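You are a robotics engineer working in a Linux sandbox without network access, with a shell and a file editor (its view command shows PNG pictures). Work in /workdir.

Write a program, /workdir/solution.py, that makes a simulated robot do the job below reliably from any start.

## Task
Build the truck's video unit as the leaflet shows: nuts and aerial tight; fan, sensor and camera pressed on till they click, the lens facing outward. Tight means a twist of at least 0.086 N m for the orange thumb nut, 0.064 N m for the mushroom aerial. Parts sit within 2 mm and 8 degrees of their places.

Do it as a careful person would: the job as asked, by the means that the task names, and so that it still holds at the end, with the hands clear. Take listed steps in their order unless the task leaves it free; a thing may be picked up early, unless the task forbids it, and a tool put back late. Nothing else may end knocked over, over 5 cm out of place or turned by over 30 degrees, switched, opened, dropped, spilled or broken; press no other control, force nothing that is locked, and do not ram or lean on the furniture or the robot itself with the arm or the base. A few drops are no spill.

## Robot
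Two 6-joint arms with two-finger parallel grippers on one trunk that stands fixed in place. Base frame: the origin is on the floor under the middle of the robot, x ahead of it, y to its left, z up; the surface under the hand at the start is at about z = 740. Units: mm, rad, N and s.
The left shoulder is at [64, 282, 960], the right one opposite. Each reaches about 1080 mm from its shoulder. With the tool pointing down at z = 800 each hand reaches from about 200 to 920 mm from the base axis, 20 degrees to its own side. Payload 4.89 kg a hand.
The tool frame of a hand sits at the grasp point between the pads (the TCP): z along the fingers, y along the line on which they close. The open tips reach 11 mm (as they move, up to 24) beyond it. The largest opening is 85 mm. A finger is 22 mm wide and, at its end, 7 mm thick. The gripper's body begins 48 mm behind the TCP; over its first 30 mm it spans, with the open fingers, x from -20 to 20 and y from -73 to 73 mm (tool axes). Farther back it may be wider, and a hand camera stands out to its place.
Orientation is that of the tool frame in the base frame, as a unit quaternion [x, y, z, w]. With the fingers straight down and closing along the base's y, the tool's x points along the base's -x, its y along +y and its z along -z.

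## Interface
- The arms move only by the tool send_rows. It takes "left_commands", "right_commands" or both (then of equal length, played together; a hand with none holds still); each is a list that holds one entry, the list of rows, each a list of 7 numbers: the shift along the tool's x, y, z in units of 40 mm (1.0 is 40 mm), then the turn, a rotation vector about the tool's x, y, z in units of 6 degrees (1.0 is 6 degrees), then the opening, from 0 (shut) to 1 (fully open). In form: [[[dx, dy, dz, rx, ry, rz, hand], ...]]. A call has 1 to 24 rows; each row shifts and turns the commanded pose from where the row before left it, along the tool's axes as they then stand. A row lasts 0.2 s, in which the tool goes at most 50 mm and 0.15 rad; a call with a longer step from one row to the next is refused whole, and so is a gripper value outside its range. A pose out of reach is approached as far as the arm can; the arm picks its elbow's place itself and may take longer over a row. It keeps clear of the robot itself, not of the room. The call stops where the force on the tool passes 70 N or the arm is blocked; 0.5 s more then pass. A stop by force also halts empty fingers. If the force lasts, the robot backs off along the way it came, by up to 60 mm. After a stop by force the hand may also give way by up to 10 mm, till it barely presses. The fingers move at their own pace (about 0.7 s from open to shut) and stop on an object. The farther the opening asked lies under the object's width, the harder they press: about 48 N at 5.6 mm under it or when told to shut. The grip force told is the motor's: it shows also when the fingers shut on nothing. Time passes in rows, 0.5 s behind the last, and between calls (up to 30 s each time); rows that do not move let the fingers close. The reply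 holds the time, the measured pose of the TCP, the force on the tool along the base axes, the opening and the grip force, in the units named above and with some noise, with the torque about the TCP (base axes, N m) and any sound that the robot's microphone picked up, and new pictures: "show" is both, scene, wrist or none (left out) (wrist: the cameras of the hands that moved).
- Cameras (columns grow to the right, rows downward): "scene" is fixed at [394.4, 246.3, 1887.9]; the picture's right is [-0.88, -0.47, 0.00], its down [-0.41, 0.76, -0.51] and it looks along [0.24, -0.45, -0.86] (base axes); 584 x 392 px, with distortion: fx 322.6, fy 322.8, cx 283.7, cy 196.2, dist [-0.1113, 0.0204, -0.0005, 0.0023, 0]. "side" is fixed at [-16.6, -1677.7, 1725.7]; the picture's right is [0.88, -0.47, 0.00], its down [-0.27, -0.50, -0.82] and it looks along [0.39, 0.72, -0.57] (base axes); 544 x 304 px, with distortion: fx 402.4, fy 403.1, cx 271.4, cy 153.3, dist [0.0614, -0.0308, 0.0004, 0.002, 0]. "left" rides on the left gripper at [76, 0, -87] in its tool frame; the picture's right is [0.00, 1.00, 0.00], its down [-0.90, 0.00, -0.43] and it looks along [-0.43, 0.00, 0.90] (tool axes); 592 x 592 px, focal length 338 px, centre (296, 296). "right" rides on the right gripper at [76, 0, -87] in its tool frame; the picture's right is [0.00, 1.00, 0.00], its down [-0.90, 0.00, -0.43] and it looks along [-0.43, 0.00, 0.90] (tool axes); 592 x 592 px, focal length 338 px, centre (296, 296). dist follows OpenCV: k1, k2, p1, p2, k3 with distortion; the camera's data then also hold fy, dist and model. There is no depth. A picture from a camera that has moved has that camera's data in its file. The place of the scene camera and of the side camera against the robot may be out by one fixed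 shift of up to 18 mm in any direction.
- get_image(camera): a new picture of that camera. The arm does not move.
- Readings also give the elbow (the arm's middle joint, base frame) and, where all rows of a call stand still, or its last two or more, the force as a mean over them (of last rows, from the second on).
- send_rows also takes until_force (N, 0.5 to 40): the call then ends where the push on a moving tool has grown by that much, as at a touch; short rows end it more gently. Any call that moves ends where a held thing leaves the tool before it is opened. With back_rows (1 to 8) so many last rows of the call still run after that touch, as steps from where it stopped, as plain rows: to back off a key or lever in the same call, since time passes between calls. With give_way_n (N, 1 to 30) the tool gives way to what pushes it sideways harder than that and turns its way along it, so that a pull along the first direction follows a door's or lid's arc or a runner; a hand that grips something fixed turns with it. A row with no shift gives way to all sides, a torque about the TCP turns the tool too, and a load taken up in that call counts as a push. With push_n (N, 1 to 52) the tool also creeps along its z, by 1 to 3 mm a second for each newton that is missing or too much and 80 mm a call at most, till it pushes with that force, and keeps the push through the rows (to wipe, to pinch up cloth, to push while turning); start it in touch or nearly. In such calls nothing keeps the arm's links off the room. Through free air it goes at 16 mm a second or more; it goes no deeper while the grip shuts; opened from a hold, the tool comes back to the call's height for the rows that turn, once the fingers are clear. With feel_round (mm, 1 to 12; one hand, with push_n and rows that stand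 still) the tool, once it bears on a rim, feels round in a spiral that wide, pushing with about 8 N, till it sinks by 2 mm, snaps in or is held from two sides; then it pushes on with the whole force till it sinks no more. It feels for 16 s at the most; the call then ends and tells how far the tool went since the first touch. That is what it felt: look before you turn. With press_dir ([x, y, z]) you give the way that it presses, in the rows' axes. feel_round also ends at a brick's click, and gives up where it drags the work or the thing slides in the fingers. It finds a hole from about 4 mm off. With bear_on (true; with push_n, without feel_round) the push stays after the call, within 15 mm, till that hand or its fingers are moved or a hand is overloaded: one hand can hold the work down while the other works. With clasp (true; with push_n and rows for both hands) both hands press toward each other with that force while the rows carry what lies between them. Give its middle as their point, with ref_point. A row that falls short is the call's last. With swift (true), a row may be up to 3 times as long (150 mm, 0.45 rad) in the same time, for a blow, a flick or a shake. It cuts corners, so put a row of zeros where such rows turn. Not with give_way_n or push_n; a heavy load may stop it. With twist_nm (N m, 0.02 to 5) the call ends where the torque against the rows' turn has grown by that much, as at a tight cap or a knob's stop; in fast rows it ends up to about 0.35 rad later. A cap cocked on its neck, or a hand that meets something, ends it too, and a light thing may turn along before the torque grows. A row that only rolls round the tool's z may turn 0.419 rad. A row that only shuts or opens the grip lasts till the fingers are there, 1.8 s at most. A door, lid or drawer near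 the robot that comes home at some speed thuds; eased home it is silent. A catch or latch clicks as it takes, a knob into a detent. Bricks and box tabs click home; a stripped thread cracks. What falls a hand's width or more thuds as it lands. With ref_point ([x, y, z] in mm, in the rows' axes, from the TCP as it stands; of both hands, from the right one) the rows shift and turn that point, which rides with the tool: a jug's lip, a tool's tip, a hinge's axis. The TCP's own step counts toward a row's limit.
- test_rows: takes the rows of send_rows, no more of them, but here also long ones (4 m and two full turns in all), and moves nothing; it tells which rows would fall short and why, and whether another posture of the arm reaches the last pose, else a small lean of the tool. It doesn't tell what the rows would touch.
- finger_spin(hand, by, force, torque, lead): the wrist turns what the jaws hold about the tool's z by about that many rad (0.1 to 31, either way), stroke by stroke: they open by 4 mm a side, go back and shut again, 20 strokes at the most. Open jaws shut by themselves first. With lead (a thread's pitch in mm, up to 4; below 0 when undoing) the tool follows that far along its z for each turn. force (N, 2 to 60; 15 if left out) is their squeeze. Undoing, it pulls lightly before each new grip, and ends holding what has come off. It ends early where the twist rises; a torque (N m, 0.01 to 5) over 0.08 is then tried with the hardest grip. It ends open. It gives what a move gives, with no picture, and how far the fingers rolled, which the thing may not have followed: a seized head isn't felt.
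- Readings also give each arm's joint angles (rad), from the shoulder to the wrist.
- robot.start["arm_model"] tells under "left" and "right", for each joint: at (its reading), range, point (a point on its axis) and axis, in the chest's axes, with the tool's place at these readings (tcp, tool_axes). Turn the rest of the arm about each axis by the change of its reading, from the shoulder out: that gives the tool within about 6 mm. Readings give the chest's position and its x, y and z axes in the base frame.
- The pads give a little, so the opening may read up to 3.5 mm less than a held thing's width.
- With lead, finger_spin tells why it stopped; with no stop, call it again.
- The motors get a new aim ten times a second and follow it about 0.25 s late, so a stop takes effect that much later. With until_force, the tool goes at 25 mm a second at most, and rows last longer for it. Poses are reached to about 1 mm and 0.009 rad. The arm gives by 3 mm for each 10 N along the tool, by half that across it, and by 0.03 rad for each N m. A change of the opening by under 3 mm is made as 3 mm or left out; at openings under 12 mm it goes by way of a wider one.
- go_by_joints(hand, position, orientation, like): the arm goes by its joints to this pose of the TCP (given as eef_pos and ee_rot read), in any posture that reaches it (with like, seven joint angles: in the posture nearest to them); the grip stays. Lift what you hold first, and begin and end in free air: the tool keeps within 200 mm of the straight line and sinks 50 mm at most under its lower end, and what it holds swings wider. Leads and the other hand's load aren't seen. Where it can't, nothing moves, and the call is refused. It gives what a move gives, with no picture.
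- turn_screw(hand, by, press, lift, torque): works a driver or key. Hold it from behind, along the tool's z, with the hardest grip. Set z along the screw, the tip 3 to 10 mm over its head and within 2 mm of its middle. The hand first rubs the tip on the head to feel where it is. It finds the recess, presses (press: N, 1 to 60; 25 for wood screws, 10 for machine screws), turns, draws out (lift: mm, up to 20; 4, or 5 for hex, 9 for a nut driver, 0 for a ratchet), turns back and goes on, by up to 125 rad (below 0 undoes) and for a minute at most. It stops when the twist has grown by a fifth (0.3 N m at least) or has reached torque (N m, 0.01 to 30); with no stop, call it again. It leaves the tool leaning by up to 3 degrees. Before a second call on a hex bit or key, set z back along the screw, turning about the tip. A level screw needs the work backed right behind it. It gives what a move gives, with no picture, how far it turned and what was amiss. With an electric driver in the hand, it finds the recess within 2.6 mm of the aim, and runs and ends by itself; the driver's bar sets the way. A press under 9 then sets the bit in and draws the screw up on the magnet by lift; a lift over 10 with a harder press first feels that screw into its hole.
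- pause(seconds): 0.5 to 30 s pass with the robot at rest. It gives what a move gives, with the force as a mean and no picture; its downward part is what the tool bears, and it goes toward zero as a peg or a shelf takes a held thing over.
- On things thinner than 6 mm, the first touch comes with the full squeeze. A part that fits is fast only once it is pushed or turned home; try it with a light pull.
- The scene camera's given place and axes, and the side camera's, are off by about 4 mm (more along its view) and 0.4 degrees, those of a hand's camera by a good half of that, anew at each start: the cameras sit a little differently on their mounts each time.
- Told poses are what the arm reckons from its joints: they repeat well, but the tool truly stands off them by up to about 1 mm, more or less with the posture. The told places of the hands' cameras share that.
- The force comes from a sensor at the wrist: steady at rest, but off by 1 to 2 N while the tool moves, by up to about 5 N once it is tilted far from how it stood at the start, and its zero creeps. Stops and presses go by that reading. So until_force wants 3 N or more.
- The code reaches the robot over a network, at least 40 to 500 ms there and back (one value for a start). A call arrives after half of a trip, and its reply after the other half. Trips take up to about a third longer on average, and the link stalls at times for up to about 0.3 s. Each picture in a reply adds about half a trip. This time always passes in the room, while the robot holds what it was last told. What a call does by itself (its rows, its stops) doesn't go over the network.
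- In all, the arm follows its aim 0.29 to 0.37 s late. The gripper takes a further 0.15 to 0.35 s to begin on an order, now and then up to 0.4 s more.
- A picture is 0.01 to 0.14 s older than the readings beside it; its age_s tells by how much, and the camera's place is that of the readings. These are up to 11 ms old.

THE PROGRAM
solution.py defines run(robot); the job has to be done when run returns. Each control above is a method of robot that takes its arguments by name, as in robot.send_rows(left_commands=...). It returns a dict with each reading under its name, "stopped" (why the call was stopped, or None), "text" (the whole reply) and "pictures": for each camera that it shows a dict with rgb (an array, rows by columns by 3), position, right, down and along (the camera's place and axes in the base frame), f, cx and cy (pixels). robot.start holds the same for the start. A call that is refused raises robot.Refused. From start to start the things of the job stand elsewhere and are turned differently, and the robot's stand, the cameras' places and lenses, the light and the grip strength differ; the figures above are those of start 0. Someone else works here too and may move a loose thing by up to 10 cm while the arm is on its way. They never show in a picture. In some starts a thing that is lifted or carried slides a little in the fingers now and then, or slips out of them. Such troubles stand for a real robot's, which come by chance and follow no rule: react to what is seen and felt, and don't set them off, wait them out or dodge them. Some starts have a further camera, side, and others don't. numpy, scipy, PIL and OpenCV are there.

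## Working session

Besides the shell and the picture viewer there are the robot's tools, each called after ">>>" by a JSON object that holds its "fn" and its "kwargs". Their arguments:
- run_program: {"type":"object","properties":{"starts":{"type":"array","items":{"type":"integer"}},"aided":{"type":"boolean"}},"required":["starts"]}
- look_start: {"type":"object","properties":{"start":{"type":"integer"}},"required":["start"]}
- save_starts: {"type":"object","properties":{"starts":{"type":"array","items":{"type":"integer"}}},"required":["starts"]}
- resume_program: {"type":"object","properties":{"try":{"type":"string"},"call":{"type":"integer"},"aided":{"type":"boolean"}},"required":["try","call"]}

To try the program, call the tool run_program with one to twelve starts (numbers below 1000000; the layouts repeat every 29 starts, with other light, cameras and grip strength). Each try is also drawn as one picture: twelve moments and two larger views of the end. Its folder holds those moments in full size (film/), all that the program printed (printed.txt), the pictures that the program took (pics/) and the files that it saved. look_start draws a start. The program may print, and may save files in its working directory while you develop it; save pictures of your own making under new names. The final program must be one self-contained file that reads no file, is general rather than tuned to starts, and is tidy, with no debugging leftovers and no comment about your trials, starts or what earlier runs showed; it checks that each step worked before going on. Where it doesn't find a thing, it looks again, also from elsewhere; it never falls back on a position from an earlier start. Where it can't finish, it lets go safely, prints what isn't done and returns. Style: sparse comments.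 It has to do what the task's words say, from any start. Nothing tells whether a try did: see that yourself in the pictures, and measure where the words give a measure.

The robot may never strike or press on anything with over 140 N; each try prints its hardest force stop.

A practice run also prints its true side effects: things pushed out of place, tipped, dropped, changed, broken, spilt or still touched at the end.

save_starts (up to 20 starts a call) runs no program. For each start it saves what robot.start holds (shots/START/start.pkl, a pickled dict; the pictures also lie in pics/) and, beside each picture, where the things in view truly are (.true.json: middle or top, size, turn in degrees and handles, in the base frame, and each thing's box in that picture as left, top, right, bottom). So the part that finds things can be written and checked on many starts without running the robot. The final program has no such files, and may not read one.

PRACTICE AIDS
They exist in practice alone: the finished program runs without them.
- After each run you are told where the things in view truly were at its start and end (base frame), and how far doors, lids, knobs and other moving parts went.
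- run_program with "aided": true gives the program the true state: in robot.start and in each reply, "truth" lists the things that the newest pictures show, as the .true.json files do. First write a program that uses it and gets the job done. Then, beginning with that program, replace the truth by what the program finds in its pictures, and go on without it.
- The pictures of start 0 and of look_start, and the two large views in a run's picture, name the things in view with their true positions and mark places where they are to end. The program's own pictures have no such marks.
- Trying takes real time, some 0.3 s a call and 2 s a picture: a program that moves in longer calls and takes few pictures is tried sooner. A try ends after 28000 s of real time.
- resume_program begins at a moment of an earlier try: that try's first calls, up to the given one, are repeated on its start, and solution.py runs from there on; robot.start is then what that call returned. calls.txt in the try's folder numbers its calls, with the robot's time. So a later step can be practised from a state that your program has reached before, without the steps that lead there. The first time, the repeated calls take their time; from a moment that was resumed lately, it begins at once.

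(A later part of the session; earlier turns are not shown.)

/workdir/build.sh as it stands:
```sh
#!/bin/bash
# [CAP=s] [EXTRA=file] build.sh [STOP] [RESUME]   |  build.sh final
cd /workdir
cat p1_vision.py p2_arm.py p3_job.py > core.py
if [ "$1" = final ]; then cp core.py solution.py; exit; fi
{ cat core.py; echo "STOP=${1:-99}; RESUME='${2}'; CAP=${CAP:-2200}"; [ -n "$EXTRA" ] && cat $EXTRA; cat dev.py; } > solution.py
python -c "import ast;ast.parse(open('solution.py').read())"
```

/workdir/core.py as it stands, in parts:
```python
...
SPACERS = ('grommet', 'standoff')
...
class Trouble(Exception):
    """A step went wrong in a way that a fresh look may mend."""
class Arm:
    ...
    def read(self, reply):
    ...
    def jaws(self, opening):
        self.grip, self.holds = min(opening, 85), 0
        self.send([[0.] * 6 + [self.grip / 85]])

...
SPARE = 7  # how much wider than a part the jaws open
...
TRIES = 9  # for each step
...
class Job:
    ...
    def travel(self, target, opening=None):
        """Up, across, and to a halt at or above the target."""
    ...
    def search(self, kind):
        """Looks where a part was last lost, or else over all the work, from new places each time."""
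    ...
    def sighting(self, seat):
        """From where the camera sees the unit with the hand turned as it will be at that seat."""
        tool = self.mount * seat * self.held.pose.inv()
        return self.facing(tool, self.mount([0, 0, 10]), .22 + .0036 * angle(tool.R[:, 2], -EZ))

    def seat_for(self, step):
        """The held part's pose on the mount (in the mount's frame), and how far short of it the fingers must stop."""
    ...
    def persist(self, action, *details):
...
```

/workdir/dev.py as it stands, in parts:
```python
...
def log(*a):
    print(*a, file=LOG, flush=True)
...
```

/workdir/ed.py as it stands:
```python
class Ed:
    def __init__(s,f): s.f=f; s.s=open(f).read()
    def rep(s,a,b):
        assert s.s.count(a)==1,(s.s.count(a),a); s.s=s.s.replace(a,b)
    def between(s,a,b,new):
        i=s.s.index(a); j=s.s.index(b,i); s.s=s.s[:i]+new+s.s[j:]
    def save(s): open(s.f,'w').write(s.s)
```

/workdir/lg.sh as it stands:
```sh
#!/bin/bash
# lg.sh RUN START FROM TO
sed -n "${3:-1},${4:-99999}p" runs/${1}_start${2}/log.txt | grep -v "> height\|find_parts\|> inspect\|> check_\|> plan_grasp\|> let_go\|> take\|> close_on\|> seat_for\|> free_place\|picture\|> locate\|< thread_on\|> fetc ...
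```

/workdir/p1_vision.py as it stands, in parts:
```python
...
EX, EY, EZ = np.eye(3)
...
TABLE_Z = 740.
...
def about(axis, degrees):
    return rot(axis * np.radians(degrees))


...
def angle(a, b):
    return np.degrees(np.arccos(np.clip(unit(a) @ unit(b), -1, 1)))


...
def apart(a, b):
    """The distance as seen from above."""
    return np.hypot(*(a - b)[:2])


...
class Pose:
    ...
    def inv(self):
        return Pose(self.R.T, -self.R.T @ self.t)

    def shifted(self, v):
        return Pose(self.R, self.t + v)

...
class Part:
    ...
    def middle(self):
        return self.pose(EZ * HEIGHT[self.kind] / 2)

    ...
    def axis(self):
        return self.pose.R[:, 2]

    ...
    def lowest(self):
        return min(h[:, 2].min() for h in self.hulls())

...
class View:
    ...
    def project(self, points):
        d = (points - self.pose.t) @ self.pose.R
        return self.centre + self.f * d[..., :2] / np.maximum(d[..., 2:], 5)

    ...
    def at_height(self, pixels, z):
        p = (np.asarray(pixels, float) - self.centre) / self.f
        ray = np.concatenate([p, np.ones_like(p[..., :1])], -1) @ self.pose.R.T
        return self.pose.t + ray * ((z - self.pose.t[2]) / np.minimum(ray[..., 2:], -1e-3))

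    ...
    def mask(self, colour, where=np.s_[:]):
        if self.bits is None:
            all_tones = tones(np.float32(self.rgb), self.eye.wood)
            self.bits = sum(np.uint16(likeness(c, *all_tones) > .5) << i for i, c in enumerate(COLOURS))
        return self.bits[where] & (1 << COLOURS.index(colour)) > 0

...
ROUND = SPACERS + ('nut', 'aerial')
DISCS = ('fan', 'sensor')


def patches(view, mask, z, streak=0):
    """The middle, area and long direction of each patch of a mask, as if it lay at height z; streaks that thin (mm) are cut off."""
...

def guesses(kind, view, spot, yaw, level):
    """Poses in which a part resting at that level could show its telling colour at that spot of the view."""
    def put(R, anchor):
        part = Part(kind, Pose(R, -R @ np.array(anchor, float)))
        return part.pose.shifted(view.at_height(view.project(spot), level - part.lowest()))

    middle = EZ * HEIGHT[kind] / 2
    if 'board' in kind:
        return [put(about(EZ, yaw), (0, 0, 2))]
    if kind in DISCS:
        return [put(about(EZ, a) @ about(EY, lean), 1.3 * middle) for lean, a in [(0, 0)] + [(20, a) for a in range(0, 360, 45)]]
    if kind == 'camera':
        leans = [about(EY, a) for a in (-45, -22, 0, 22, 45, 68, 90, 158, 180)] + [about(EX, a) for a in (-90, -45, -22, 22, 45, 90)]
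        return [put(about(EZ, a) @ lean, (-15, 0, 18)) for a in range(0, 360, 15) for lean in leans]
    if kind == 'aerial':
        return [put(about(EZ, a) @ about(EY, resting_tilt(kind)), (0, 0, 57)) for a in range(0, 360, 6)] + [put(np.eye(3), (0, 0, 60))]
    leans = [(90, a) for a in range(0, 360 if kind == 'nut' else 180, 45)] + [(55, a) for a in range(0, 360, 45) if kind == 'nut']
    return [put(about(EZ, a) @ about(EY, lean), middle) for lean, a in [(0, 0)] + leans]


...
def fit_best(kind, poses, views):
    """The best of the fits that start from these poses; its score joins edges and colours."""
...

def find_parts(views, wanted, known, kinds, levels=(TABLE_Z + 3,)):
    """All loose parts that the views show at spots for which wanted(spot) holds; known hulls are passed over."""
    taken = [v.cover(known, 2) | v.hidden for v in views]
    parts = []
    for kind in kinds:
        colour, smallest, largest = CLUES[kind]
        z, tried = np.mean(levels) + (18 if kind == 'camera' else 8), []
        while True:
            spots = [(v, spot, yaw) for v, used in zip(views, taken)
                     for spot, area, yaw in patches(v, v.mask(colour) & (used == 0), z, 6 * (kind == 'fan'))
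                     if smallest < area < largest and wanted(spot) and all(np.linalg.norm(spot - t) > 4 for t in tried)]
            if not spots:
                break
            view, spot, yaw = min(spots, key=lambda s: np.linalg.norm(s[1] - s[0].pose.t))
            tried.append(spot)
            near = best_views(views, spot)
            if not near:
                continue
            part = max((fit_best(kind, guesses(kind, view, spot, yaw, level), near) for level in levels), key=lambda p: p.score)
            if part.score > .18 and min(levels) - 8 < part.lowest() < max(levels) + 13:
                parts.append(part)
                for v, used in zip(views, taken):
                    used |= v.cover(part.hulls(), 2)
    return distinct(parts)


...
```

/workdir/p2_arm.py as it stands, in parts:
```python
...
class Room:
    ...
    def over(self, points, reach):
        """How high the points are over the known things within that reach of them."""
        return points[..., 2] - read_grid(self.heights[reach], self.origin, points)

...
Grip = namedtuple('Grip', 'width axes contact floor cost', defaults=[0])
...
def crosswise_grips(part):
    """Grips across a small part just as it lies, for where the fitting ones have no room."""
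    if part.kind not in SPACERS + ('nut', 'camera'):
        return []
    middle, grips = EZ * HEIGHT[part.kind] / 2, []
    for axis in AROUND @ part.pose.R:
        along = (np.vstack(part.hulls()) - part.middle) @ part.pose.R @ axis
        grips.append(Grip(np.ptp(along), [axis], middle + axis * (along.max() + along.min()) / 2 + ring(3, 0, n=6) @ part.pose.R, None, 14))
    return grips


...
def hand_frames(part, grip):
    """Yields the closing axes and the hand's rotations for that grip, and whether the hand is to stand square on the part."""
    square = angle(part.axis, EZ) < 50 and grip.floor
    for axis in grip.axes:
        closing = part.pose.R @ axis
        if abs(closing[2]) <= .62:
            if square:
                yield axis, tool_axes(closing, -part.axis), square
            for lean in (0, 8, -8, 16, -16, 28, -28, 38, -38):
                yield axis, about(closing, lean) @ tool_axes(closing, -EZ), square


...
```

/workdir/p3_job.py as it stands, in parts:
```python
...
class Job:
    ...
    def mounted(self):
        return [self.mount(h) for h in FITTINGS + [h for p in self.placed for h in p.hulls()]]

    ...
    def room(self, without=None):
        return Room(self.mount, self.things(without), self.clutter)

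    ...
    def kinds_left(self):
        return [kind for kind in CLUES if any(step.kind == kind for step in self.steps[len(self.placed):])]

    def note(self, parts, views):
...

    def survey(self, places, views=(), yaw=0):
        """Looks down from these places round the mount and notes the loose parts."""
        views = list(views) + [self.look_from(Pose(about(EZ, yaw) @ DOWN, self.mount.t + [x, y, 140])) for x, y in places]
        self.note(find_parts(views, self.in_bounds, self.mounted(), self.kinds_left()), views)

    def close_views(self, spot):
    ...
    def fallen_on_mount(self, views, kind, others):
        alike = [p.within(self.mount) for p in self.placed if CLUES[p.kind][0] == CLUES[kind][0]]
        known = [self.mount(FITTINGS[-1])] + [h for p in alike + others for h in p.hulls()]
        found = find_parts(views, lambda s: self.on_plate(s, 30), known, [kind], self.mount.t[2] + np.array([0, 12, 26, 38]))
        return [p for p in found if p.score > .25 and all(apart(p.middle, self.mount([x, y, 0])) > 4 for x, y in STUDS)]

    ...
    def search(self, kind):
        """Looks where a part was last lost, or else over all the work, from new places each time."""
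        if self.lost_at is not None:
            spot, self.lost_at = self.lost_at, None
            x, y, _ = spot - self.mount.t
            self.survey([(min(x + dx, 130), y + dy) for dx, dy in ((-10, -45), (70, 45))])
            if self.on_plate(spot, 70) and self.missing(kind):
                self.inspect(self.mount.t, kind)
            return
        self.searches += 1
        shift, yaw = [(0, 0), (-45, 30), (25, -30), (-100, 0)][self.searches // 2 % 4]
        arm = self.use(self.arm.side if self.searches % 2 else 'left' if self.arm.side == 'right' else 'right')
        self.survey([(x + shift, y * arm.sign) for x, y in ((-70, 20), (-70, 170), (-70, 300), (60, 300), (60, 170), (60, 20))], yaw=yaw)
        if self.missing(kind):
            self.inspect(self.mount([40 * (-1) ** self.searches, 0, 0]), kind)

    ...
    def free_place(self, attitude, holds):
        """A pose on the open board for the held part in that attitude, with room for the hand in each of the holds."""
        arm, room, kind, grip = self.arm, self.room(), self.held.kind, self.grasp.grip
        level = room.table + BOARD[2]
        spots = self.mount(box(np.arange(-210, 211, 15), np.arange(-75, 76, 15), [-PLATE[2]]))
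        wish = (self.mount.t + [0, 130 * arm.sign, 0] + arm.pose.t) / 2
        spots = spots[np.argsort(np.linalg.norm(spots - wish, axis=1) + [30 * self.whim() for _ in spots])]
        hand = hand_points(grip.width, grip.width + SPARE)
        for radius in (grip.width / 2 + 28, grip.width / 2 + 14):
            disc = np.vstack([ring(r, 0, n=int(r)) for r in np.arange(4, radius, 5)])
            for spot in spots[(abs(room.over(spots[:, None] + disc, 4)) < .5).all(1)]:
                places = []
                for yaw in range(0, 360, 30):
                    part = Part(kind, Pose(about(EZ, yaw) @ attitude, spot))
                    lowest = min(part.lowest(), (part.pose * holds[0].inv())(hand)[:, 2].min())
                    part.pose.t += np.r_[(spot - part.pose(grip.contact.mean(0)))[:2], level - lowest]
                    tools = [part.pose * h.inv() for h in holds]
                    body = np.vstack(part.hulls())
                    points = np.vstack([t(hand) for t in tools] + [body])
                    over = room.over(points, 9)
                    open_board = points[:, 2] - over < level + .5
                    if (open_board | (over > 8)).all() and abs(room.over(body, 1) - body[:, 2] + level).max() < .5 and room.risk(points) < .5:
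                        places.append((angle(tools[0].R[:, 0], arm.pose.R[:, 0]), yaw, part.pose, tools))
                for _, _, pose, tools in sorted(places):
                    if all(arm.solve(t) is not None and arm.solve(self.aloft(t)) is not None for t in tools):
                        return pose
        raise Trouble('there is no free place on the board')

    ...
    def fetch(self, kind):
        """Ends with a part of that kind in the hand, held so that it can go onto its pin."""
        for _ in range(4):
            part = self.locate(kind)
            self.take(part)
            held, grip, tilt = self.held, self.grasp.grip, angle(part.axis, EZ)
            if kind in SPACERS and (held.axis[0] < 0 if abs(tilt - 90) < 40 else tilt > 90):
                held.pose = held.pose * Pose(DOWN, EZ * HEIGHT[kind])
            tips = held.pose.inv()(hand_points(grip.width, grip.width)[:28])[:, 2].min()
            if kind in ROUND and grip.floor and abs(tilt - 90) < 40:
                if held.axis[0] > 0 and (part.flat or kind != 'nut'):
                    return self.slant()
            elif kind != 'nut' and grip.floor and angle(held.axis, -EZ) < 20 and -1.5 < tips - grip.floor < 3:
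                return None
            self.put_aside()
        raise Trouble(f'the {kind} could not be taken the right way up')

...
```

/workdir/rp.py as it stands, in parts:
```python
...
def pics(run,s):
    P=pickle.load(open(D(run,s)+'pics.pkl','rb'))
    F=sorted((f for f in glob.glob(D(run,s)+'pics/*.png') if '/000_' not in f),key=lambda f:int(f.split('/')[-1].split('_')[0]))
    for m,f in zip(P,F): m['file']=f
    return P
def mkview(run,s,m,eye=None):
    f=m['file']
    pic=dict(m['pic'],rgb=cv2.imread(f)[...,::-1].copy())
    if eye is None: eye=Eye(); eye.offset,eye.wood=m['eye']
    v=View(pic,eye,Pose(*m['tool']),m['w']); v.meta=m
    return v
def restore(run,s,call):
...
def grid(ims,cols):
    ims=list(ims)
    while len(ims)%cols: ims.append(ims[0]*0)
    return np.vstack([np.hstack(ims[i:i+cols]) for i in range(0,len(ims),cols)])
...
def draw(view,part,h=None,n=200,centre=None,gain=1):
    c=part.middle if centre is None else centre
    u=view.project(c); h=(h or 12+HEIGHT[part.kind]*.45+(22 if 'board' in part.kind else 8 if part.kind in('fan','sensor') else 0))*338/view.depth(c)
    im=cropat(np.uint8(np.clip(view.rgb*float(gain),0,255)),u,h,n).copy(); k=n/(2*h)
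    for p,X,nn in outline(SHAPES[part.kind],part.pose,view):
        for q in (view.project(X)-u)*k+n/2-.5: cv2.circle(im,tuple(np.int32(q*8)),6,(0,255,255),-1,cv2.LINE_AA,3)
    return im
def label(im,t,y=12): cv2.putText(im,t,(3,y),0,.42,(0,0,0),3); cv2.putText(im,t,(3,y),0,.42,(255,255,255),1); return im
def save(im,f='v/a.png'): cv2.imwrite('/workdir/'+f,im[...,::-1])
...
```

```bash
cd /workdir && cat > a4.py <<'EOF'
import glob,re,numpy as np
n=0
for d in sorted(glob.glob('runs/0[12]*_start*')):
    if int(d[5:8])<13: continue
    try: L=open(d+'/log.txt').read().split('\n')
    except: continue
    n+=1; mount=None; kind=None; ctx=None
    for i,l in enumerate(L):
        s=l.strip()
        g=re.match(r'< check_mount P\(([-\d.]+) ([-\d.]+)',s)
        if g: mount=np.array([float(g[1]),float(g[2])])
        g=re.match(r'< close_on <([a-z ]+?) [-\d]',s)
        if g: kind=g[1]; k0=i
        if s.startswith('> ') and s.split()[1] in('thread_on','slant','set_down','take'): ctx=s.split()[1]
        if 'TROUBLE the part slipped' in s:
            c=[x for x in L[k0:i] if re.match(r'\s+#\d+ t',x)]
            g=re.search(r'-> \[([-\d.]+), ([-\d.]+), ([-\d.]+)',c[-1])
            p=np.array([float(x) for x in g.groups()])
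            print(d[5:],kind,ctx,len(c),None if mount is None else (p[:2]-mount).round(),int(p[2]),re.search(r'(left|right)=(\d+)',c[-1])[2],re.search(r'row (\d+)',c[-1]+' row 0')[1])
print(n)
EOF
python a4.py
```

```text
014_start40 fan thread_on 2 [71. 17.] 833 3 1
014_start47 nut thread_on 2 [-80. -13.] 830 24 24
015_start28 camera thread_on 2 [ -4. 170.] 839 14 6
015_start36 standoff thread_on 2 [ -7. -39.] 835 5 5
019_start83 standoff thread_on 2 [ 19. -35.] 834 5 5
019_start84 standoff thread_on 2 [-61.  69.] 832 22 12
019_start84 nut set_down 2 [-25. 154.] 834 10 10
019_start86 green board thread_on 2 [41. -0.] 837 5 5
019_start86 fan thread_on 2 [63. 40.] 838 8 7
019_start87 purple board thread_on 1 [  89. -167.] 835 3 0
019_start91 standoff thread_on 3 [  84. -115.] 851 10 6
019_start91 purple board thread_on 2 [-30. -52.] 836 5 4
021_start117 standoff set_down 3 [-76.  -0.] 789 2 2
021_start123 green board thread_on 2 [-16. 121.] 835 15 6
023_start213 grommet thread_on 1 [-106.  -66.] 835 3 3
023_start213 green board thread_on 2 [  0. -39.] 837 14 14
023_start215 standoff thread_on 2 [ -89. -122.] 834 13 5
023_start218 nut thread_on 2 [  0. 118.] 833 24 7
105
```

```bash
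cd /workdir && cp p1_vision.py bak/p1_v2.py && cp p2_arm.py bak/p2_v2.py && cp p3_job.py bak/p3_v2.py && cat > a3.py <<'EOF'
from rp import *
import time
P=pics('023',213); c=np.array([619,8,776.])
job=restore('023',213,218)
def lean_guesses(kind,view,spot,level):
    out=[]
    for lean in (30,55,80):
        for a in range(0,360,20):
            for b in (0,22,45,68):
                R=about(EZ,a)@about(EY,lean)@about(EZ,b)
                part=Part(kind,Pose(R,-R@np.array([0,0,2.])))
                out.append(part.pose.shifted(view.at_height(view.project(spot),level-part.lowest())))
    return out
pairs=[]
for a,b in zip(P,P[1:]):
    if a['n']>218 and a['ctx'][-1]=='inspect' and b['ctx'][-1]=='inspect' and b['n']-a['n']<5 and (not pairs or pairs[-1][1] is not a): pairs.append((a,b))
ims=[]
for a,b in pairs[:10]:
    V=[mkview('023',213,m) for m in (a,b)]
    for v in V:
        for spot,area,yaw in patches(v,v.mask('green')&(v.hidden==0),job.mount.t[2]+27):
            if area>150 and apart(spot,c)<60:
                t=time.time()
                ps=[fit_best('green board',lean_guesses('green board',v,spot,job.mount.t[2]+l),V) for l in (0,12)]
                print(v.meta['n'],int(area),[(p.middle.round().tolist(),p.axis.round(2).tolist(),round(float(p.score),2),round(float(p.lowest()))) for p in ps],'%.1fs'%(time.time()-t))
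                p=max(ps,key=lambda p:p.score)
                ims.append(label(draw(v,p,h=45,n=240),'%d %.2f'%(v.meta['n'],p.score)))
save(grid(ims[:18],6))
EOF
python a3.py
```

```text
227 1050 [([619.0, 9.0, 776.0], [0.29, -0.76, 0.59], 0.27, 752), ([620.0, 9.0, 777.0], [0.28, -0.76, 0.59], 0.27, 751)] 0.3s
230 481 [([620.0, 9.0, 776.0], [0.29, -0.76, 0.59], 0.28, 751), ([617.0, 10.0, 776.0], [0.31, -0.8, 0.51], 0.16, 749)] 0.2s
251 758 [([619.0, 8.0, 775.0], [0.29, -0.75, 0.59], 0.28, 750), ([619.0, 8.0, 776.0], [0.29, -0.76, 0.59], 0.29, 751)] 0.3s
254 719 [([619.0, 8.0, 775.0], [0.29, -0.75, 0.59], 0.29, 750), ([619.0, 8.0, 776.0], [0.29, -0.75, 0.59], 0.29, 751)] 0.3s
277 1551 [([620.0, 7.0, 775.0], [0.29, -0.75, 0.59], 0.44, 750), ([620.0, 10.0, 782.0], [0.43, -0.71, 0.56], 0.15, 755)] 0.6s
280 1540 [([619.0, 7.0, 777.0], [0.39, -0.73, 0.56], 0.23, 749), ([619.0, 8.0, 775.0], [0.33, -0.74, 0.59], 0.31, 750)] 0.6s
301 711 [([620.0, 7.0, 774.0], [0.29, -0.75, 0.59], 0.47, 749), ([620.0, 7.0, 774.0], [0.29, -0.75, 0.59], 0.47, 749)] 0.2s
304 231 [([620.0, 7.0, 774.0], [0.29, -0.75, 0.59], 0.47, 749), ([619.0, 16.0, 788.0], [0.52, -0.21, 0.83], 0.02, 764)] 0.2s
327 1443 [([619.0, 8.0, 777.0], [0.29, -0.76, 0.58], 0.27, 752), ([619.0, 8.0, 777.0], [0.29, -0.76, 0.58], 0.27, 752)] 0.5s
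330 858 [([621.0, 12.0, 779.0], [0.26, -0.83, 0.5], 0.14, 750), ([619.0, 9.0, 777.0], [0.26, -0.77, 0.58], 0.16, 751)] 0.4s
351 748 [([619.0, 8.0, 775.0], [0.29, -0.75, 0.59], 0.28, 750), ([619.0, 8.0, 775.0], [0.29, -0.75, 0.59], 0.29, 750)] 0.3s
354 680 [([619.0, 8.0, 776.0], [0.29, -0.75, 0.59], 0.28, 751), ([617.0, 7.0, 774.0], [0.33, -0.76, 0.56], 0.24, 746)] 0.3s
377 1501 [([620.0, 7.0, 774.0], [0.29, -0.75, 0.6], 0.4, 749), ([619.0, 8.0, 777.0], [0.26, -0.77, 0.58], 0.22, 752)] 0.6s
380 922 [([621.0, 11.0, 774.0], [0.37, -0.71, 0.6], 0.16, 749), ([608.0, 12.0, 791.0], [0.5, -0.86, 0.12], 0.13, 755)] 0.4s
401 726 [([620.0, 7.0, 776.0], [0.3, -0.75, 0.59], 0.46, 751), ([620.0, 8.0, 776.0], [0.3, -0.76, 0.58], 0.45, 750)] 0.2s
404 238 [([620.0, 7.0, 776.0], [0.3, -0.75, 0.59], 0.46, 751), ([620.0, 18.0, 789.0], [0.57, -0.17, 0.8], 0.02, 765)] 0.2s
414 1087 [([620.0, 7.0, 775.0], [0.3, -0.75, 0.59], 0.44, 750), ([620.0, 7.0, 775.0], [0.3, -0.75, 0.59], 0.44, 750)] 0.3s
417 289 [([620.0, 7.0, 775.0], [0.3, -0.75, 0.59], 0.44, 750), ([617.0, 17.0, 776.0], [0.45, 0.02, 0.89], 0.04, 758)] 0.2s
440 1467 [([622.0, 9.0, 771.0], [0.38, -0.71, 0.59], 0.18, 743), ([620.0, 12.0, 784.0], [0.47, -0.68, 0.56], 0.09, 756)] 0.6s
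443 1514 [([622.0, 9.0, 771.0], [0.38, -0.71, 0.59], 0.18, 743), ([619.0, 8.0, 776.0], [0.29, -0.76, 0.59], 0.3, 751)] 0.6s
```

View /workdir/v/a.png

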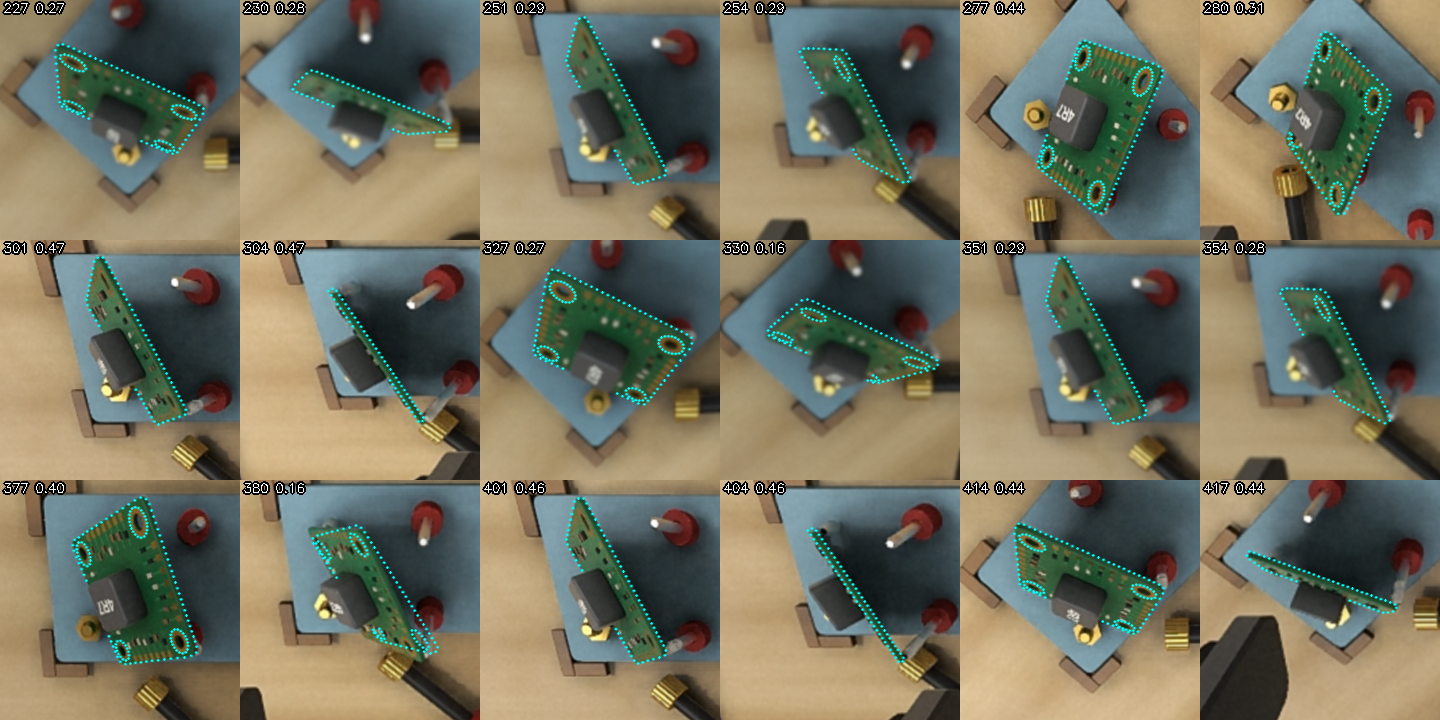

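```bash
cd /workdir && cat > e1.py <<'EOF'
from ed import *
e=Ed('p1_vision.py')
e.rep("""DISCS = ('fan', 'sensor')
""","""DISCS = ('fan', 'sensor')
BOARDS = ('green board', 'purple board')
""")
e.rep('''def guesses(kind, view, spot, yaw, level):
    """Poses in which a part resting at that level could show its telling colour at that spot of the view."""
''','''def guesses(kind, view, spot, yaw, level, tumbled):
    """Poses in which a part, resting or tumbled at that level, could show its telling colour at that spot of the view."""
''')
e.rep("""    if 'board' in kind:
        return [put(about(EZ, yaw), (0, 0, 2))]
""","""    if tumbled:
        spins, anchor = ((0, 22, 45, 68), 2 * EZ) if kind in BOARDS else ((0,), 1.3 * middle)
        return [put(about(EZ, a) @ about(EY, lean) @ about(EZ, spin), anchor)
                for lean in (30, 55, 80) for a in range(0, 360, 20) for spin in spins]
    if kind in BOARDS:
        return [put(about(EZ, yaw), (0, 0, 2))]
""")
e.rep('''def find_parts(views, wanted, known, kinds, levels=(TABLE_Z + 3,)):
    """All loose parts that the views show at spots for which wanted(spot) holds; known hulls are passed over."""
''','''def find_parts(views, wanted, known, kinds, sought=None, levels=(TABLE_Z + 3,)):
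    """All loose parts that the views show where wanted(spot) holds, past the known hulls; the kind sought may have tumbled."""
''')
e.rep("""        z, tried = np.mean(levels) + (18 if kind == 'camera' else 8), []
""","""        z, tried = np.mean(levels) + (18 if kind == 'camera' else 8), []
        may_tumble = kind == sought and kind in BOARDS + DISCS
        smallest *= .4 if may_tumble else 1
""")
e.rep("""            part = max((fit_best(kind, guesses(kind, view, spot, yaw, level), near) for level in levels), key=lambda p: p.score)
""","""            fits = [fit_best(kind, guesses(kind, view, spot, yaw, level, False), near) for level in levels]
            if may_tumble and all(p.score < .3 for p in fits):
                fits += [fit_best(kind, guesses(kind, view, spot, yaw, level, True), near) for level in levels]
            part = max(fits, key=lambda p: p.score)
""")
e.save()
e=Ed('p2_arm.py')
e.rep('''    """Grips across a small part just as it lies, for where the fitting ones have no room."""
''','''    """Grips across a part just as it lies, for where the fitting ones have no room."""
    if part.kind in BOARDS:
        return [Grip(52, [a, -a], np.outer(along + np.array([-3, 0, 3]), b) + EZ, None, 12)
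                for a, b in ((EX, EY), (EY, EX)) for along in (-16, 0, 16)]
''')
e.rep("""            if square:
                pose = pose.shifted(R[:, 2] * min(part.pose.inv()(pose(points[:28]))[:, 2].min() - grip.floor, 0))
""","""            if square or grip.floor and part.kind in BOARDS:
                too_low = max(grip.floor - part.pose.inv()(pose(points[:28]))[:, 2].min(), 0)
                pose = pose.shifted(R[:, 2] * too_low / min(R[:, 2] @ part.axis, -.3))
""")
e.save()
e=Ed('p3_job.py')
e.rep("""    def survey(self, places, views=(), yaw=0):""","""    def survey(self, places, views=(), yaw=0, sought=None):""")
e.rep("""        self.note(find_parts(views, self.in_bounds, self.mounted(), self.kinds_left()), views)
""","""        self.note(find_parts(views, self.in_bounds, self.mounted(), self.kinds_left(), sought), views)
""")
e.rep("""self.mounted(), self.kinds_left())
        for part in [p for p in self.loose if apart""","""self.mounted(), self.kinds_left(), kind)
        for part in [p for p in self.loose if apart""")
e.rep("""known, [kind], self.mount.t[2] + np.array([0, 12, 26, 38]))""","""known, [kind], kind, self.mount.t[2] + np.array([0, 12, 26, 38]))""")
e.rep("""for dx, dy in ((-10, -45), (70, 45))])""","""for dx, dy in ((-10, -45), (70, 45))], sought=kind)""")
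e.rep("""        self.survey([(x + shift, y * arm.sign) for x, y in ((-70, 20), (-70, 170), (-70, 300), (60, 300), (60, 170), (60, 20))], yaw=yaw)
""","""        places = ((-70, 20), (-70, 170), (-70, 300), (60, 300), (60, 170), (60, 20))
        self.survey([(x + shift, y * arm.sign) for x, y in places], yaw=yaw, sought=kind)
""")
e.rep("""        for radius in (grip.width / 2 + 28, grip.width / 2 + 14):
""","""        for radius in min(grip.width, 32) / 2 + np.array([28, 14]):
""")
e.rep("""            elif kind != 'nut' and grip.floor and angle(held.axis, -EZ) < 20 and -1.5 < tips - grip.floor < 3:
                return None
""","""            elif kind != 'nut' and grip.floor and angle(held.axis, -EZ) < 20 and -1.5 < tips - grip.floor < 3:
                if kind in ROUND or tilt < 25:
                    return None
""")
e.save()
EOF
python e1.py && sed -i "s/'board' in \(part\.kind\|held\.kind\|step\.kind\|kind\)/\1 in BOARDS/g" p1_vision.py p2_arm.py p3_job.py && grep -n "BOARDS" p?_*.py | cut -c1-150 && CAP=1100 ./build.sh 6 /workdir/runs/023_start213/ck_218.z
```

```text
p1_vision.py:413:BOARDS = ('green board', 'purple board')
p1_vision.py:436:        spins, anchor = ((0, 22, 45, 68), 2 * EZ) if kind in BOARDS else ((0,), 1.3 * middle)
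p1_vision.py:439:    if kind in BOARDS:
p1_vision.py:540:        may_tumble = kind == sought and kind in BOARDS + DISCS
p2_arm.py:273:    if part.kind in BOARDS:
p2_arm.py:311:    if part.kind in BOARDS or part.kind == 'camera':
p2_arm.py:334:            if square or grip.floor and part.kind in BOARDS:
p3_job.py:115:            if part.kind in BOARDS:
p3_job.py:243:        sink = 3 if held.kind in BOARDS else .3
p3_job.py:450:        for yaw in [0] if step.kind == 'camera' else [0, 180] if step.kind in BOARDS else range(0, 360, 10):
p3_job.py:457:                    + 30 * (step.kind in BOARDS and yaw > 0))
p3_job.py:489:            if step.kind in BOARDS:
p3_job.py:528:        top, least = (ring(19, 2), .3) if kind in BOARDS else (ring(.37 * GRIPS[kind][0].width, HEIGHT[kind] - 1), .55)
```

>>> {"fn": "resume_program", "kwargs": {"try": "023_start213", "call": 218, "aided": true}}

```text
start 213: the program ran to its end; ended at 533 s after 106 calls; force stops 0; side effects: none; picture: runs/024_start213/film.png
truly, at the start (base frame, mm): red grommet middle [701.0, 175.0, 751.0], turned -49.0 degrees; brass standoff middle [619.0, -159.0, 753.0], turned 1.0 degrees; red grommet middle [484.0, 62.0, 745.0], turned -166.0 degrees; brass standoff middle [536.0, -145.0, 753.0], turned 26.0 degrees; red grommet middle [510.0, -12.0, 751.0], turned -176.0 degrees; brass standoff middle [694.0, -192.0, 753.0], turned 138.0 degrees; red grommet middle [670.0, 134.0, 751.0], turned 130.0 degrees; brass standoff middle [493.0, -54.0, 745.0], turned -90.0 degrees; green power board middle [487.0, 220.0, 751.0], turned 15.0 degrees; purple transmitter board middle [681.0, -110.0, 756.0], turned 82.0 degrees; orange thumb nut middle [548.0, 77.0, 754.0],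 turned 114.0 degrees; orange thumb nut middle [695.0, 223.0, 754.0], turned 63.0 degrees; round fan middle [580.0, 236.0, 751.0], turned 107.0 degrees; white camera middle [572.0, 287.0, 760.0], turned 27.0 degrees; yellow position sensor middle [722.0, -20.0, 753.0], turned -70.0 degrees; mushroom aerial middle [680.0, 40.0, 755.0], turned 153.0 degrees
truly, at the end (base frame, mm): red grommet middle [635.0, 35.0, 756.0], turned -64.0 degrees; brass standoff middle [619.0, -159.0, 753.0], turned 1.0 degrees; brass standoff middle [536.0, -145.0, 753.0], turned 35.0 degrees; red grommet middle [595.0, 35.0, 756.0], turned 30.0 degrees; brass standoff middle [595.0, 75.0, 770.0], turned 92.0 degrees; red grommet middle [595.0, 75.0, 756.0], turned -162.0 degrees; brass standoff middle [493.0, -54.0, 745.0], turned -90.0 degrees; green power board middle [615.0, 55.0, 767.0], turned -90.0 degrees; purple transmitter board middle [681.0, -110.0, 756.0], turned 83.0 degrees; orange thumb nut middle [548.0, 77.0, 754.0], turned 114.0 degrees; round fan middle [625.0, 272.0, 751.0], turned 107.0 degrees; white camera middle [572.0, 287.0, 760.0], turned 27.0 degrees; yellow position sensor middle [722.0, -20.0, 753.0], turned -70.0 degrees; mushroom aerial middle [679.0, 40.0, 755.0], turned 153.0 degrees; caddy middle [532.0, 417.0, 757.0], turned -90.0 degrees; folded club t-shirt middle [551.0, -328.0, 771.0], turned -89.0 degrees
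the part slipped out of the fingers; trying again
placed 6 t 532 cpu 6
```

```bash
cd /workdir && W=200 ./lg.sh 024 213 1 110 | grep -v "note\|fallen_on_mount \[\[" | head -90
```

```text
CHECKPOINT call 218 step 4 t0 cpu 0
> install []
> search [green board]
#219 t360.7 left=11 -> [605.4, -28.5, 891.6] F[-0.3, 0.1, -0.6] w85.1 
#222 t364.2 left=3 -> [685.2, 61.4, 891.8] F[-0.1, 0.5, 0.0] w85.1 
#225 t368.2 left=2 -> [687.2, 7.7, 871.7] F[-0.2, 0.3, -0.2] w85.1 
#228 t371.6 left=2 -> [618.8, -21.6, 871.5] F[0.0, 0.5, -0.4] w85.1 
< fallen_on_mount [<green board 619.6 8.5 775.8 ax[ 0.29 -0.76 0.59] s0.33 low750.9>]
< inspect [<green board 619.6 8.5 775.8 ax[ 0.29 -0.76 0.59] s0.33 low750.9>]
< locate <green board 619.6 8.5 775.8 ax[ 0.29 -0.76 0.59] s0.33 low750.9> truth [619.0, 8.0, 776.0] tilt 54 yaw -69.0
< plan_grasp G(P(619.8 7.9 783.6|z[ 0. 0. -1.] h111) w52 cost15.5 risk0.0)
#231 t378.6 left=9 -> [619.9, 7.8, 831.3] F[0.0, -0.2, -0.2] w59.2 
#232 t379.9 left=1 -> [620.0, 7.9, 820.9] F[-0.2, -0.3, 0.3] w59.2 
#233 t383.5 left=13 until_force=4 -> [620.5, 7.7, 783.8] F[-0.2, 0.2, -0.1] w59.2 
#234 t385.9 left=1 -> [620.5, 7.7, 784.0] F[0.0, 0.1, 0.0] w52.0 
< close_on <green board 1.0 -0.0 8.2 ax[-0.81 -0. -0.59] s0.00 low-10.2>
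> put_aside []
< free_place P(616.2 190.9 755.1|z[ 0.03 -0.02 1. ] h-30)
> set_down [P(616.2 190.9 755.1|z[ 0.03 -0.02 1. ] h-30)]
#235 t387.6 left=3 -> [619.9, 8.2, 840.4] F[-0.2, 0.1, -0.6] w52.0 
#236 t390.8 left=11 -> [610.7, 193.8, 831.2] F[1.0, 1.1, -0.9] w52.0 
< check_hold <green board -0.2 -0.0 7.5 ax[-0.81 -0.01 -0.59] s0.50 low-10.9>
#239 t394.4 left=3 -> [611.2, 193.6, 778.5] F[0.2, 0.9, -0.4] w52.0 
#240 t396.5 left=7 until_force=3 -> [611.1, 193.6, 767.8] F[0.8, 0.9, -0.1] w52.0 stopped in row 6: TOUCH
#241 t398.1 left=1 -> [611.1, 193.7, 767.8] F[0.4, 1.1, -0.8] w58.9 
< set_down <green board 616.3 190.6 761.6 ax[ 0.03 -0.02 1. ] s1.00 low754.1>
#242 t399.8 left=3 -> [611.2, 193.8, 831.2] F[0.6, 1.2, -1.3] w58.9 
#243 t402.9 left=10 -> [684.2, 190.8, 847.0] F[-0.5, 0.0, -0.4] w85.1 
#246 t406.3 left=2 -> [616.1, 160.8, 845.9] F[-0.1, 0.4, -0.2] w85.1 
< inspect [<green board 616.5 191.6 752.7 ax[0. 0. 1.] s0.37 low746.2>]
< locate <green board 616.5 191.6 752.7 ax[0. 0. 1.] s0.37 low746.2> truth [616.0, 191.0, 752.0] tilt 0 yaw -29.0
< plan_grasp G(P(616.5 191.6 774.4|z[-0. -0. -1.] h150) w18 cost2.9 risk0.0)
#249 t410.4 left=4 -> [616.4, 192.1, 831.4] F[-0.4, -0.3, 0.0] w24.8 
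#250 t411.6 left=1 -> [616.5, 192.0, 788.7] F[-0.2, -0.2, 0.2] w24.8 
#251 t413.6 left=5 until_force=4 -> [616.3, 191.8, 774.8] F[-0.4, 0.2, 0.2] w24.8 
#252 t415.5 left=1 -> [616.3, 191.7, 774.8] F[-0.4, 0.0, 0.1] w17.9 
< close_on <green board -0.2 0.0 22.1 ax[-0. -0. -1.] s0.00 low15.6>
> thread_on [Step('green board', 0, 0, 10, 10, 30, 40)]
< seat_for [P(0.0 0.0 10.0|z[0. 0. 1.] h0), 0]
#253 t417.2 left=3 -> [616.1, 191.6, 835.8] F[-0.3, 0.1, -0.7] w17.9 
#254 t419.8 left=8 -> [614.8, 15.7, 835.7] F[-0.8, 0.5, -0.2] w17.9 
< check_hold <green board -0.2 -0.4 21.6 ax[-0. -0. -1.] s0.38 low15.1>
< check_mount P(615.1 55.8 751.2|z[ 0. -0. 1.] h-90) yaw -90.35 True
> sits [grommet, P(595.2 75.9 751.2|z[ 0. -0. 1.] h70)]
< sits True
> sits [grommet, P(634.9 35.7 751.2|z[ 0. -0. 1.] h-10)]
< sits True
> sits [grommet, P(635.2 75.7 751.2|z[ 0. -0. 1.] h10)]
< sits True
> sits [grommet, P(594.9 35.9 751.2|z[ 0. -0. 1.] h-160)]
< sits True
#257 t423.1 left=1 -> [614.7, 55.6, 835.6] F[0.0, 0.1, -0.2] w17.9 
#258 t424.4 left=1 -> [615.5, 56.5, 827.2] F[0.0, 0.2, -0.2] w17.9 
#259 t425.6 left=1 -> [614.9, 55.7, 827.2] F[0.0, 0.1, -0.6] w17.9 
#260 t426.9 left=1 -> [614.9, 55.7, 827.2] F[0.0, 0.0, -0.3] w17.9 
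#261 t428.3 left=1 -> [616.4, 55.9, 827.1] F[-0.2, 0.4, -0.3] w17.9 
#262 t429.5 left=1 -> [616.3, 55.9, 827.1] F[-0.3, 0.3, -0.3] w17.9 
#263 t430.9 left=1 -> [614.7, 55.5, 827.2] F[-0.1, 0.8, -0.3] w17.9 
#265 t434.5 left=6 until_force=8 -> [614.9, 55.6, 815.7] F[0.1, 0.4, 0.0] w17.9 
< height 36.43
#266 t437.5 left=10 until_force=8 -> [615.1, 55.1, 789.3] F[-1.1, 0.6, 5.3] w17.9 
< height 10.03
< height 10.03
< height 10.03
< height 10.03
#267 t439.6 left=1 -> [615.1, 55.1, 789.3] F[0.0, 0.3, 0.1] w24.8 
> confirm [Step('green board', 0, 0, 10, 10, 30, 40), P(0.0 0.0 10.0|z[0. 0. 1.] h0)]
#268 t441.1 left=2 -> [614.7, 55.2, 830.4] F[-0.3, 0.6, -0.2] w24.8 
#269 t443.0 left=1 -> [614.3, 42.8, 831.3] F[-0.1, 0.2, -0.3] w85.1 
< check_mount P(615.1 55.6 751.2|z[ 0. -0. 1.] h-90) yaw -90.37 True
> sits [green board, P(615.1 55.6 761.2|z[ 0. -0. 1.] h-90)]
```

```bash
cd /workdir && cat > x_drop.py <<'EOF'

DROPS = {'green board': 2, 'purple board': 2, 'nut': 1, 'fan': 2, 'camera': 1, 'sensor': 2, 'aerial': 1}
class GiveUp(Exception): pass
_thread, _locate = Job.thread_on, Job.locate
def _thread_on(self, step):
    if DROPS.get(step.kind, 0) > 0:
        DROPS[step.kind] -= 1
        rng = np.random.default_rng(int(self.mount.t[0] * 1e6) + self.robot.n)
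        tool = self.sighting(self.seat_for(step)[0])
        at = [rng.uniform(-60, 60), rng.uniform(-35, 35), 0]
        self.travel(tool.shifted((self.mount(at) - tool(self.held.middle)) * [1, 1, 0]))
        self.arm.jaws(self.grasp.grip.width + SPARE)
        log('DROP', step.kind, np.round(at))
        raise Trouble('dropped ' + step.kind)
    return _thread(self, step)
def _locate_(self, kind):
    try: return _locate(self, kind)
    except Trouble: raise GiveUp(kind)
def _build(self):
    while self.done < len(self.steps):
        self.retries = 0
        for arm in self.arms.values(): arm.snaps = 0
        try: self.persist(self.install)
        except (GiveUp, Trouble):
            kind = self.steps[self.done].kind
            print('GAVE UP', kind); log('GAVE UP', kind)
            if kind in BOARDS or kind in SPACERS: return
            del self.placed[self.done:]
            self.steps.pop(self.done)
Job.thread_on, Job.locate, Job.build, TRIES = _thread_on, _locate_, _build, 7
EOF
CAP=3300 EXTRA=x_drop.py ./build.sh 99
```

```text
(no output)
```

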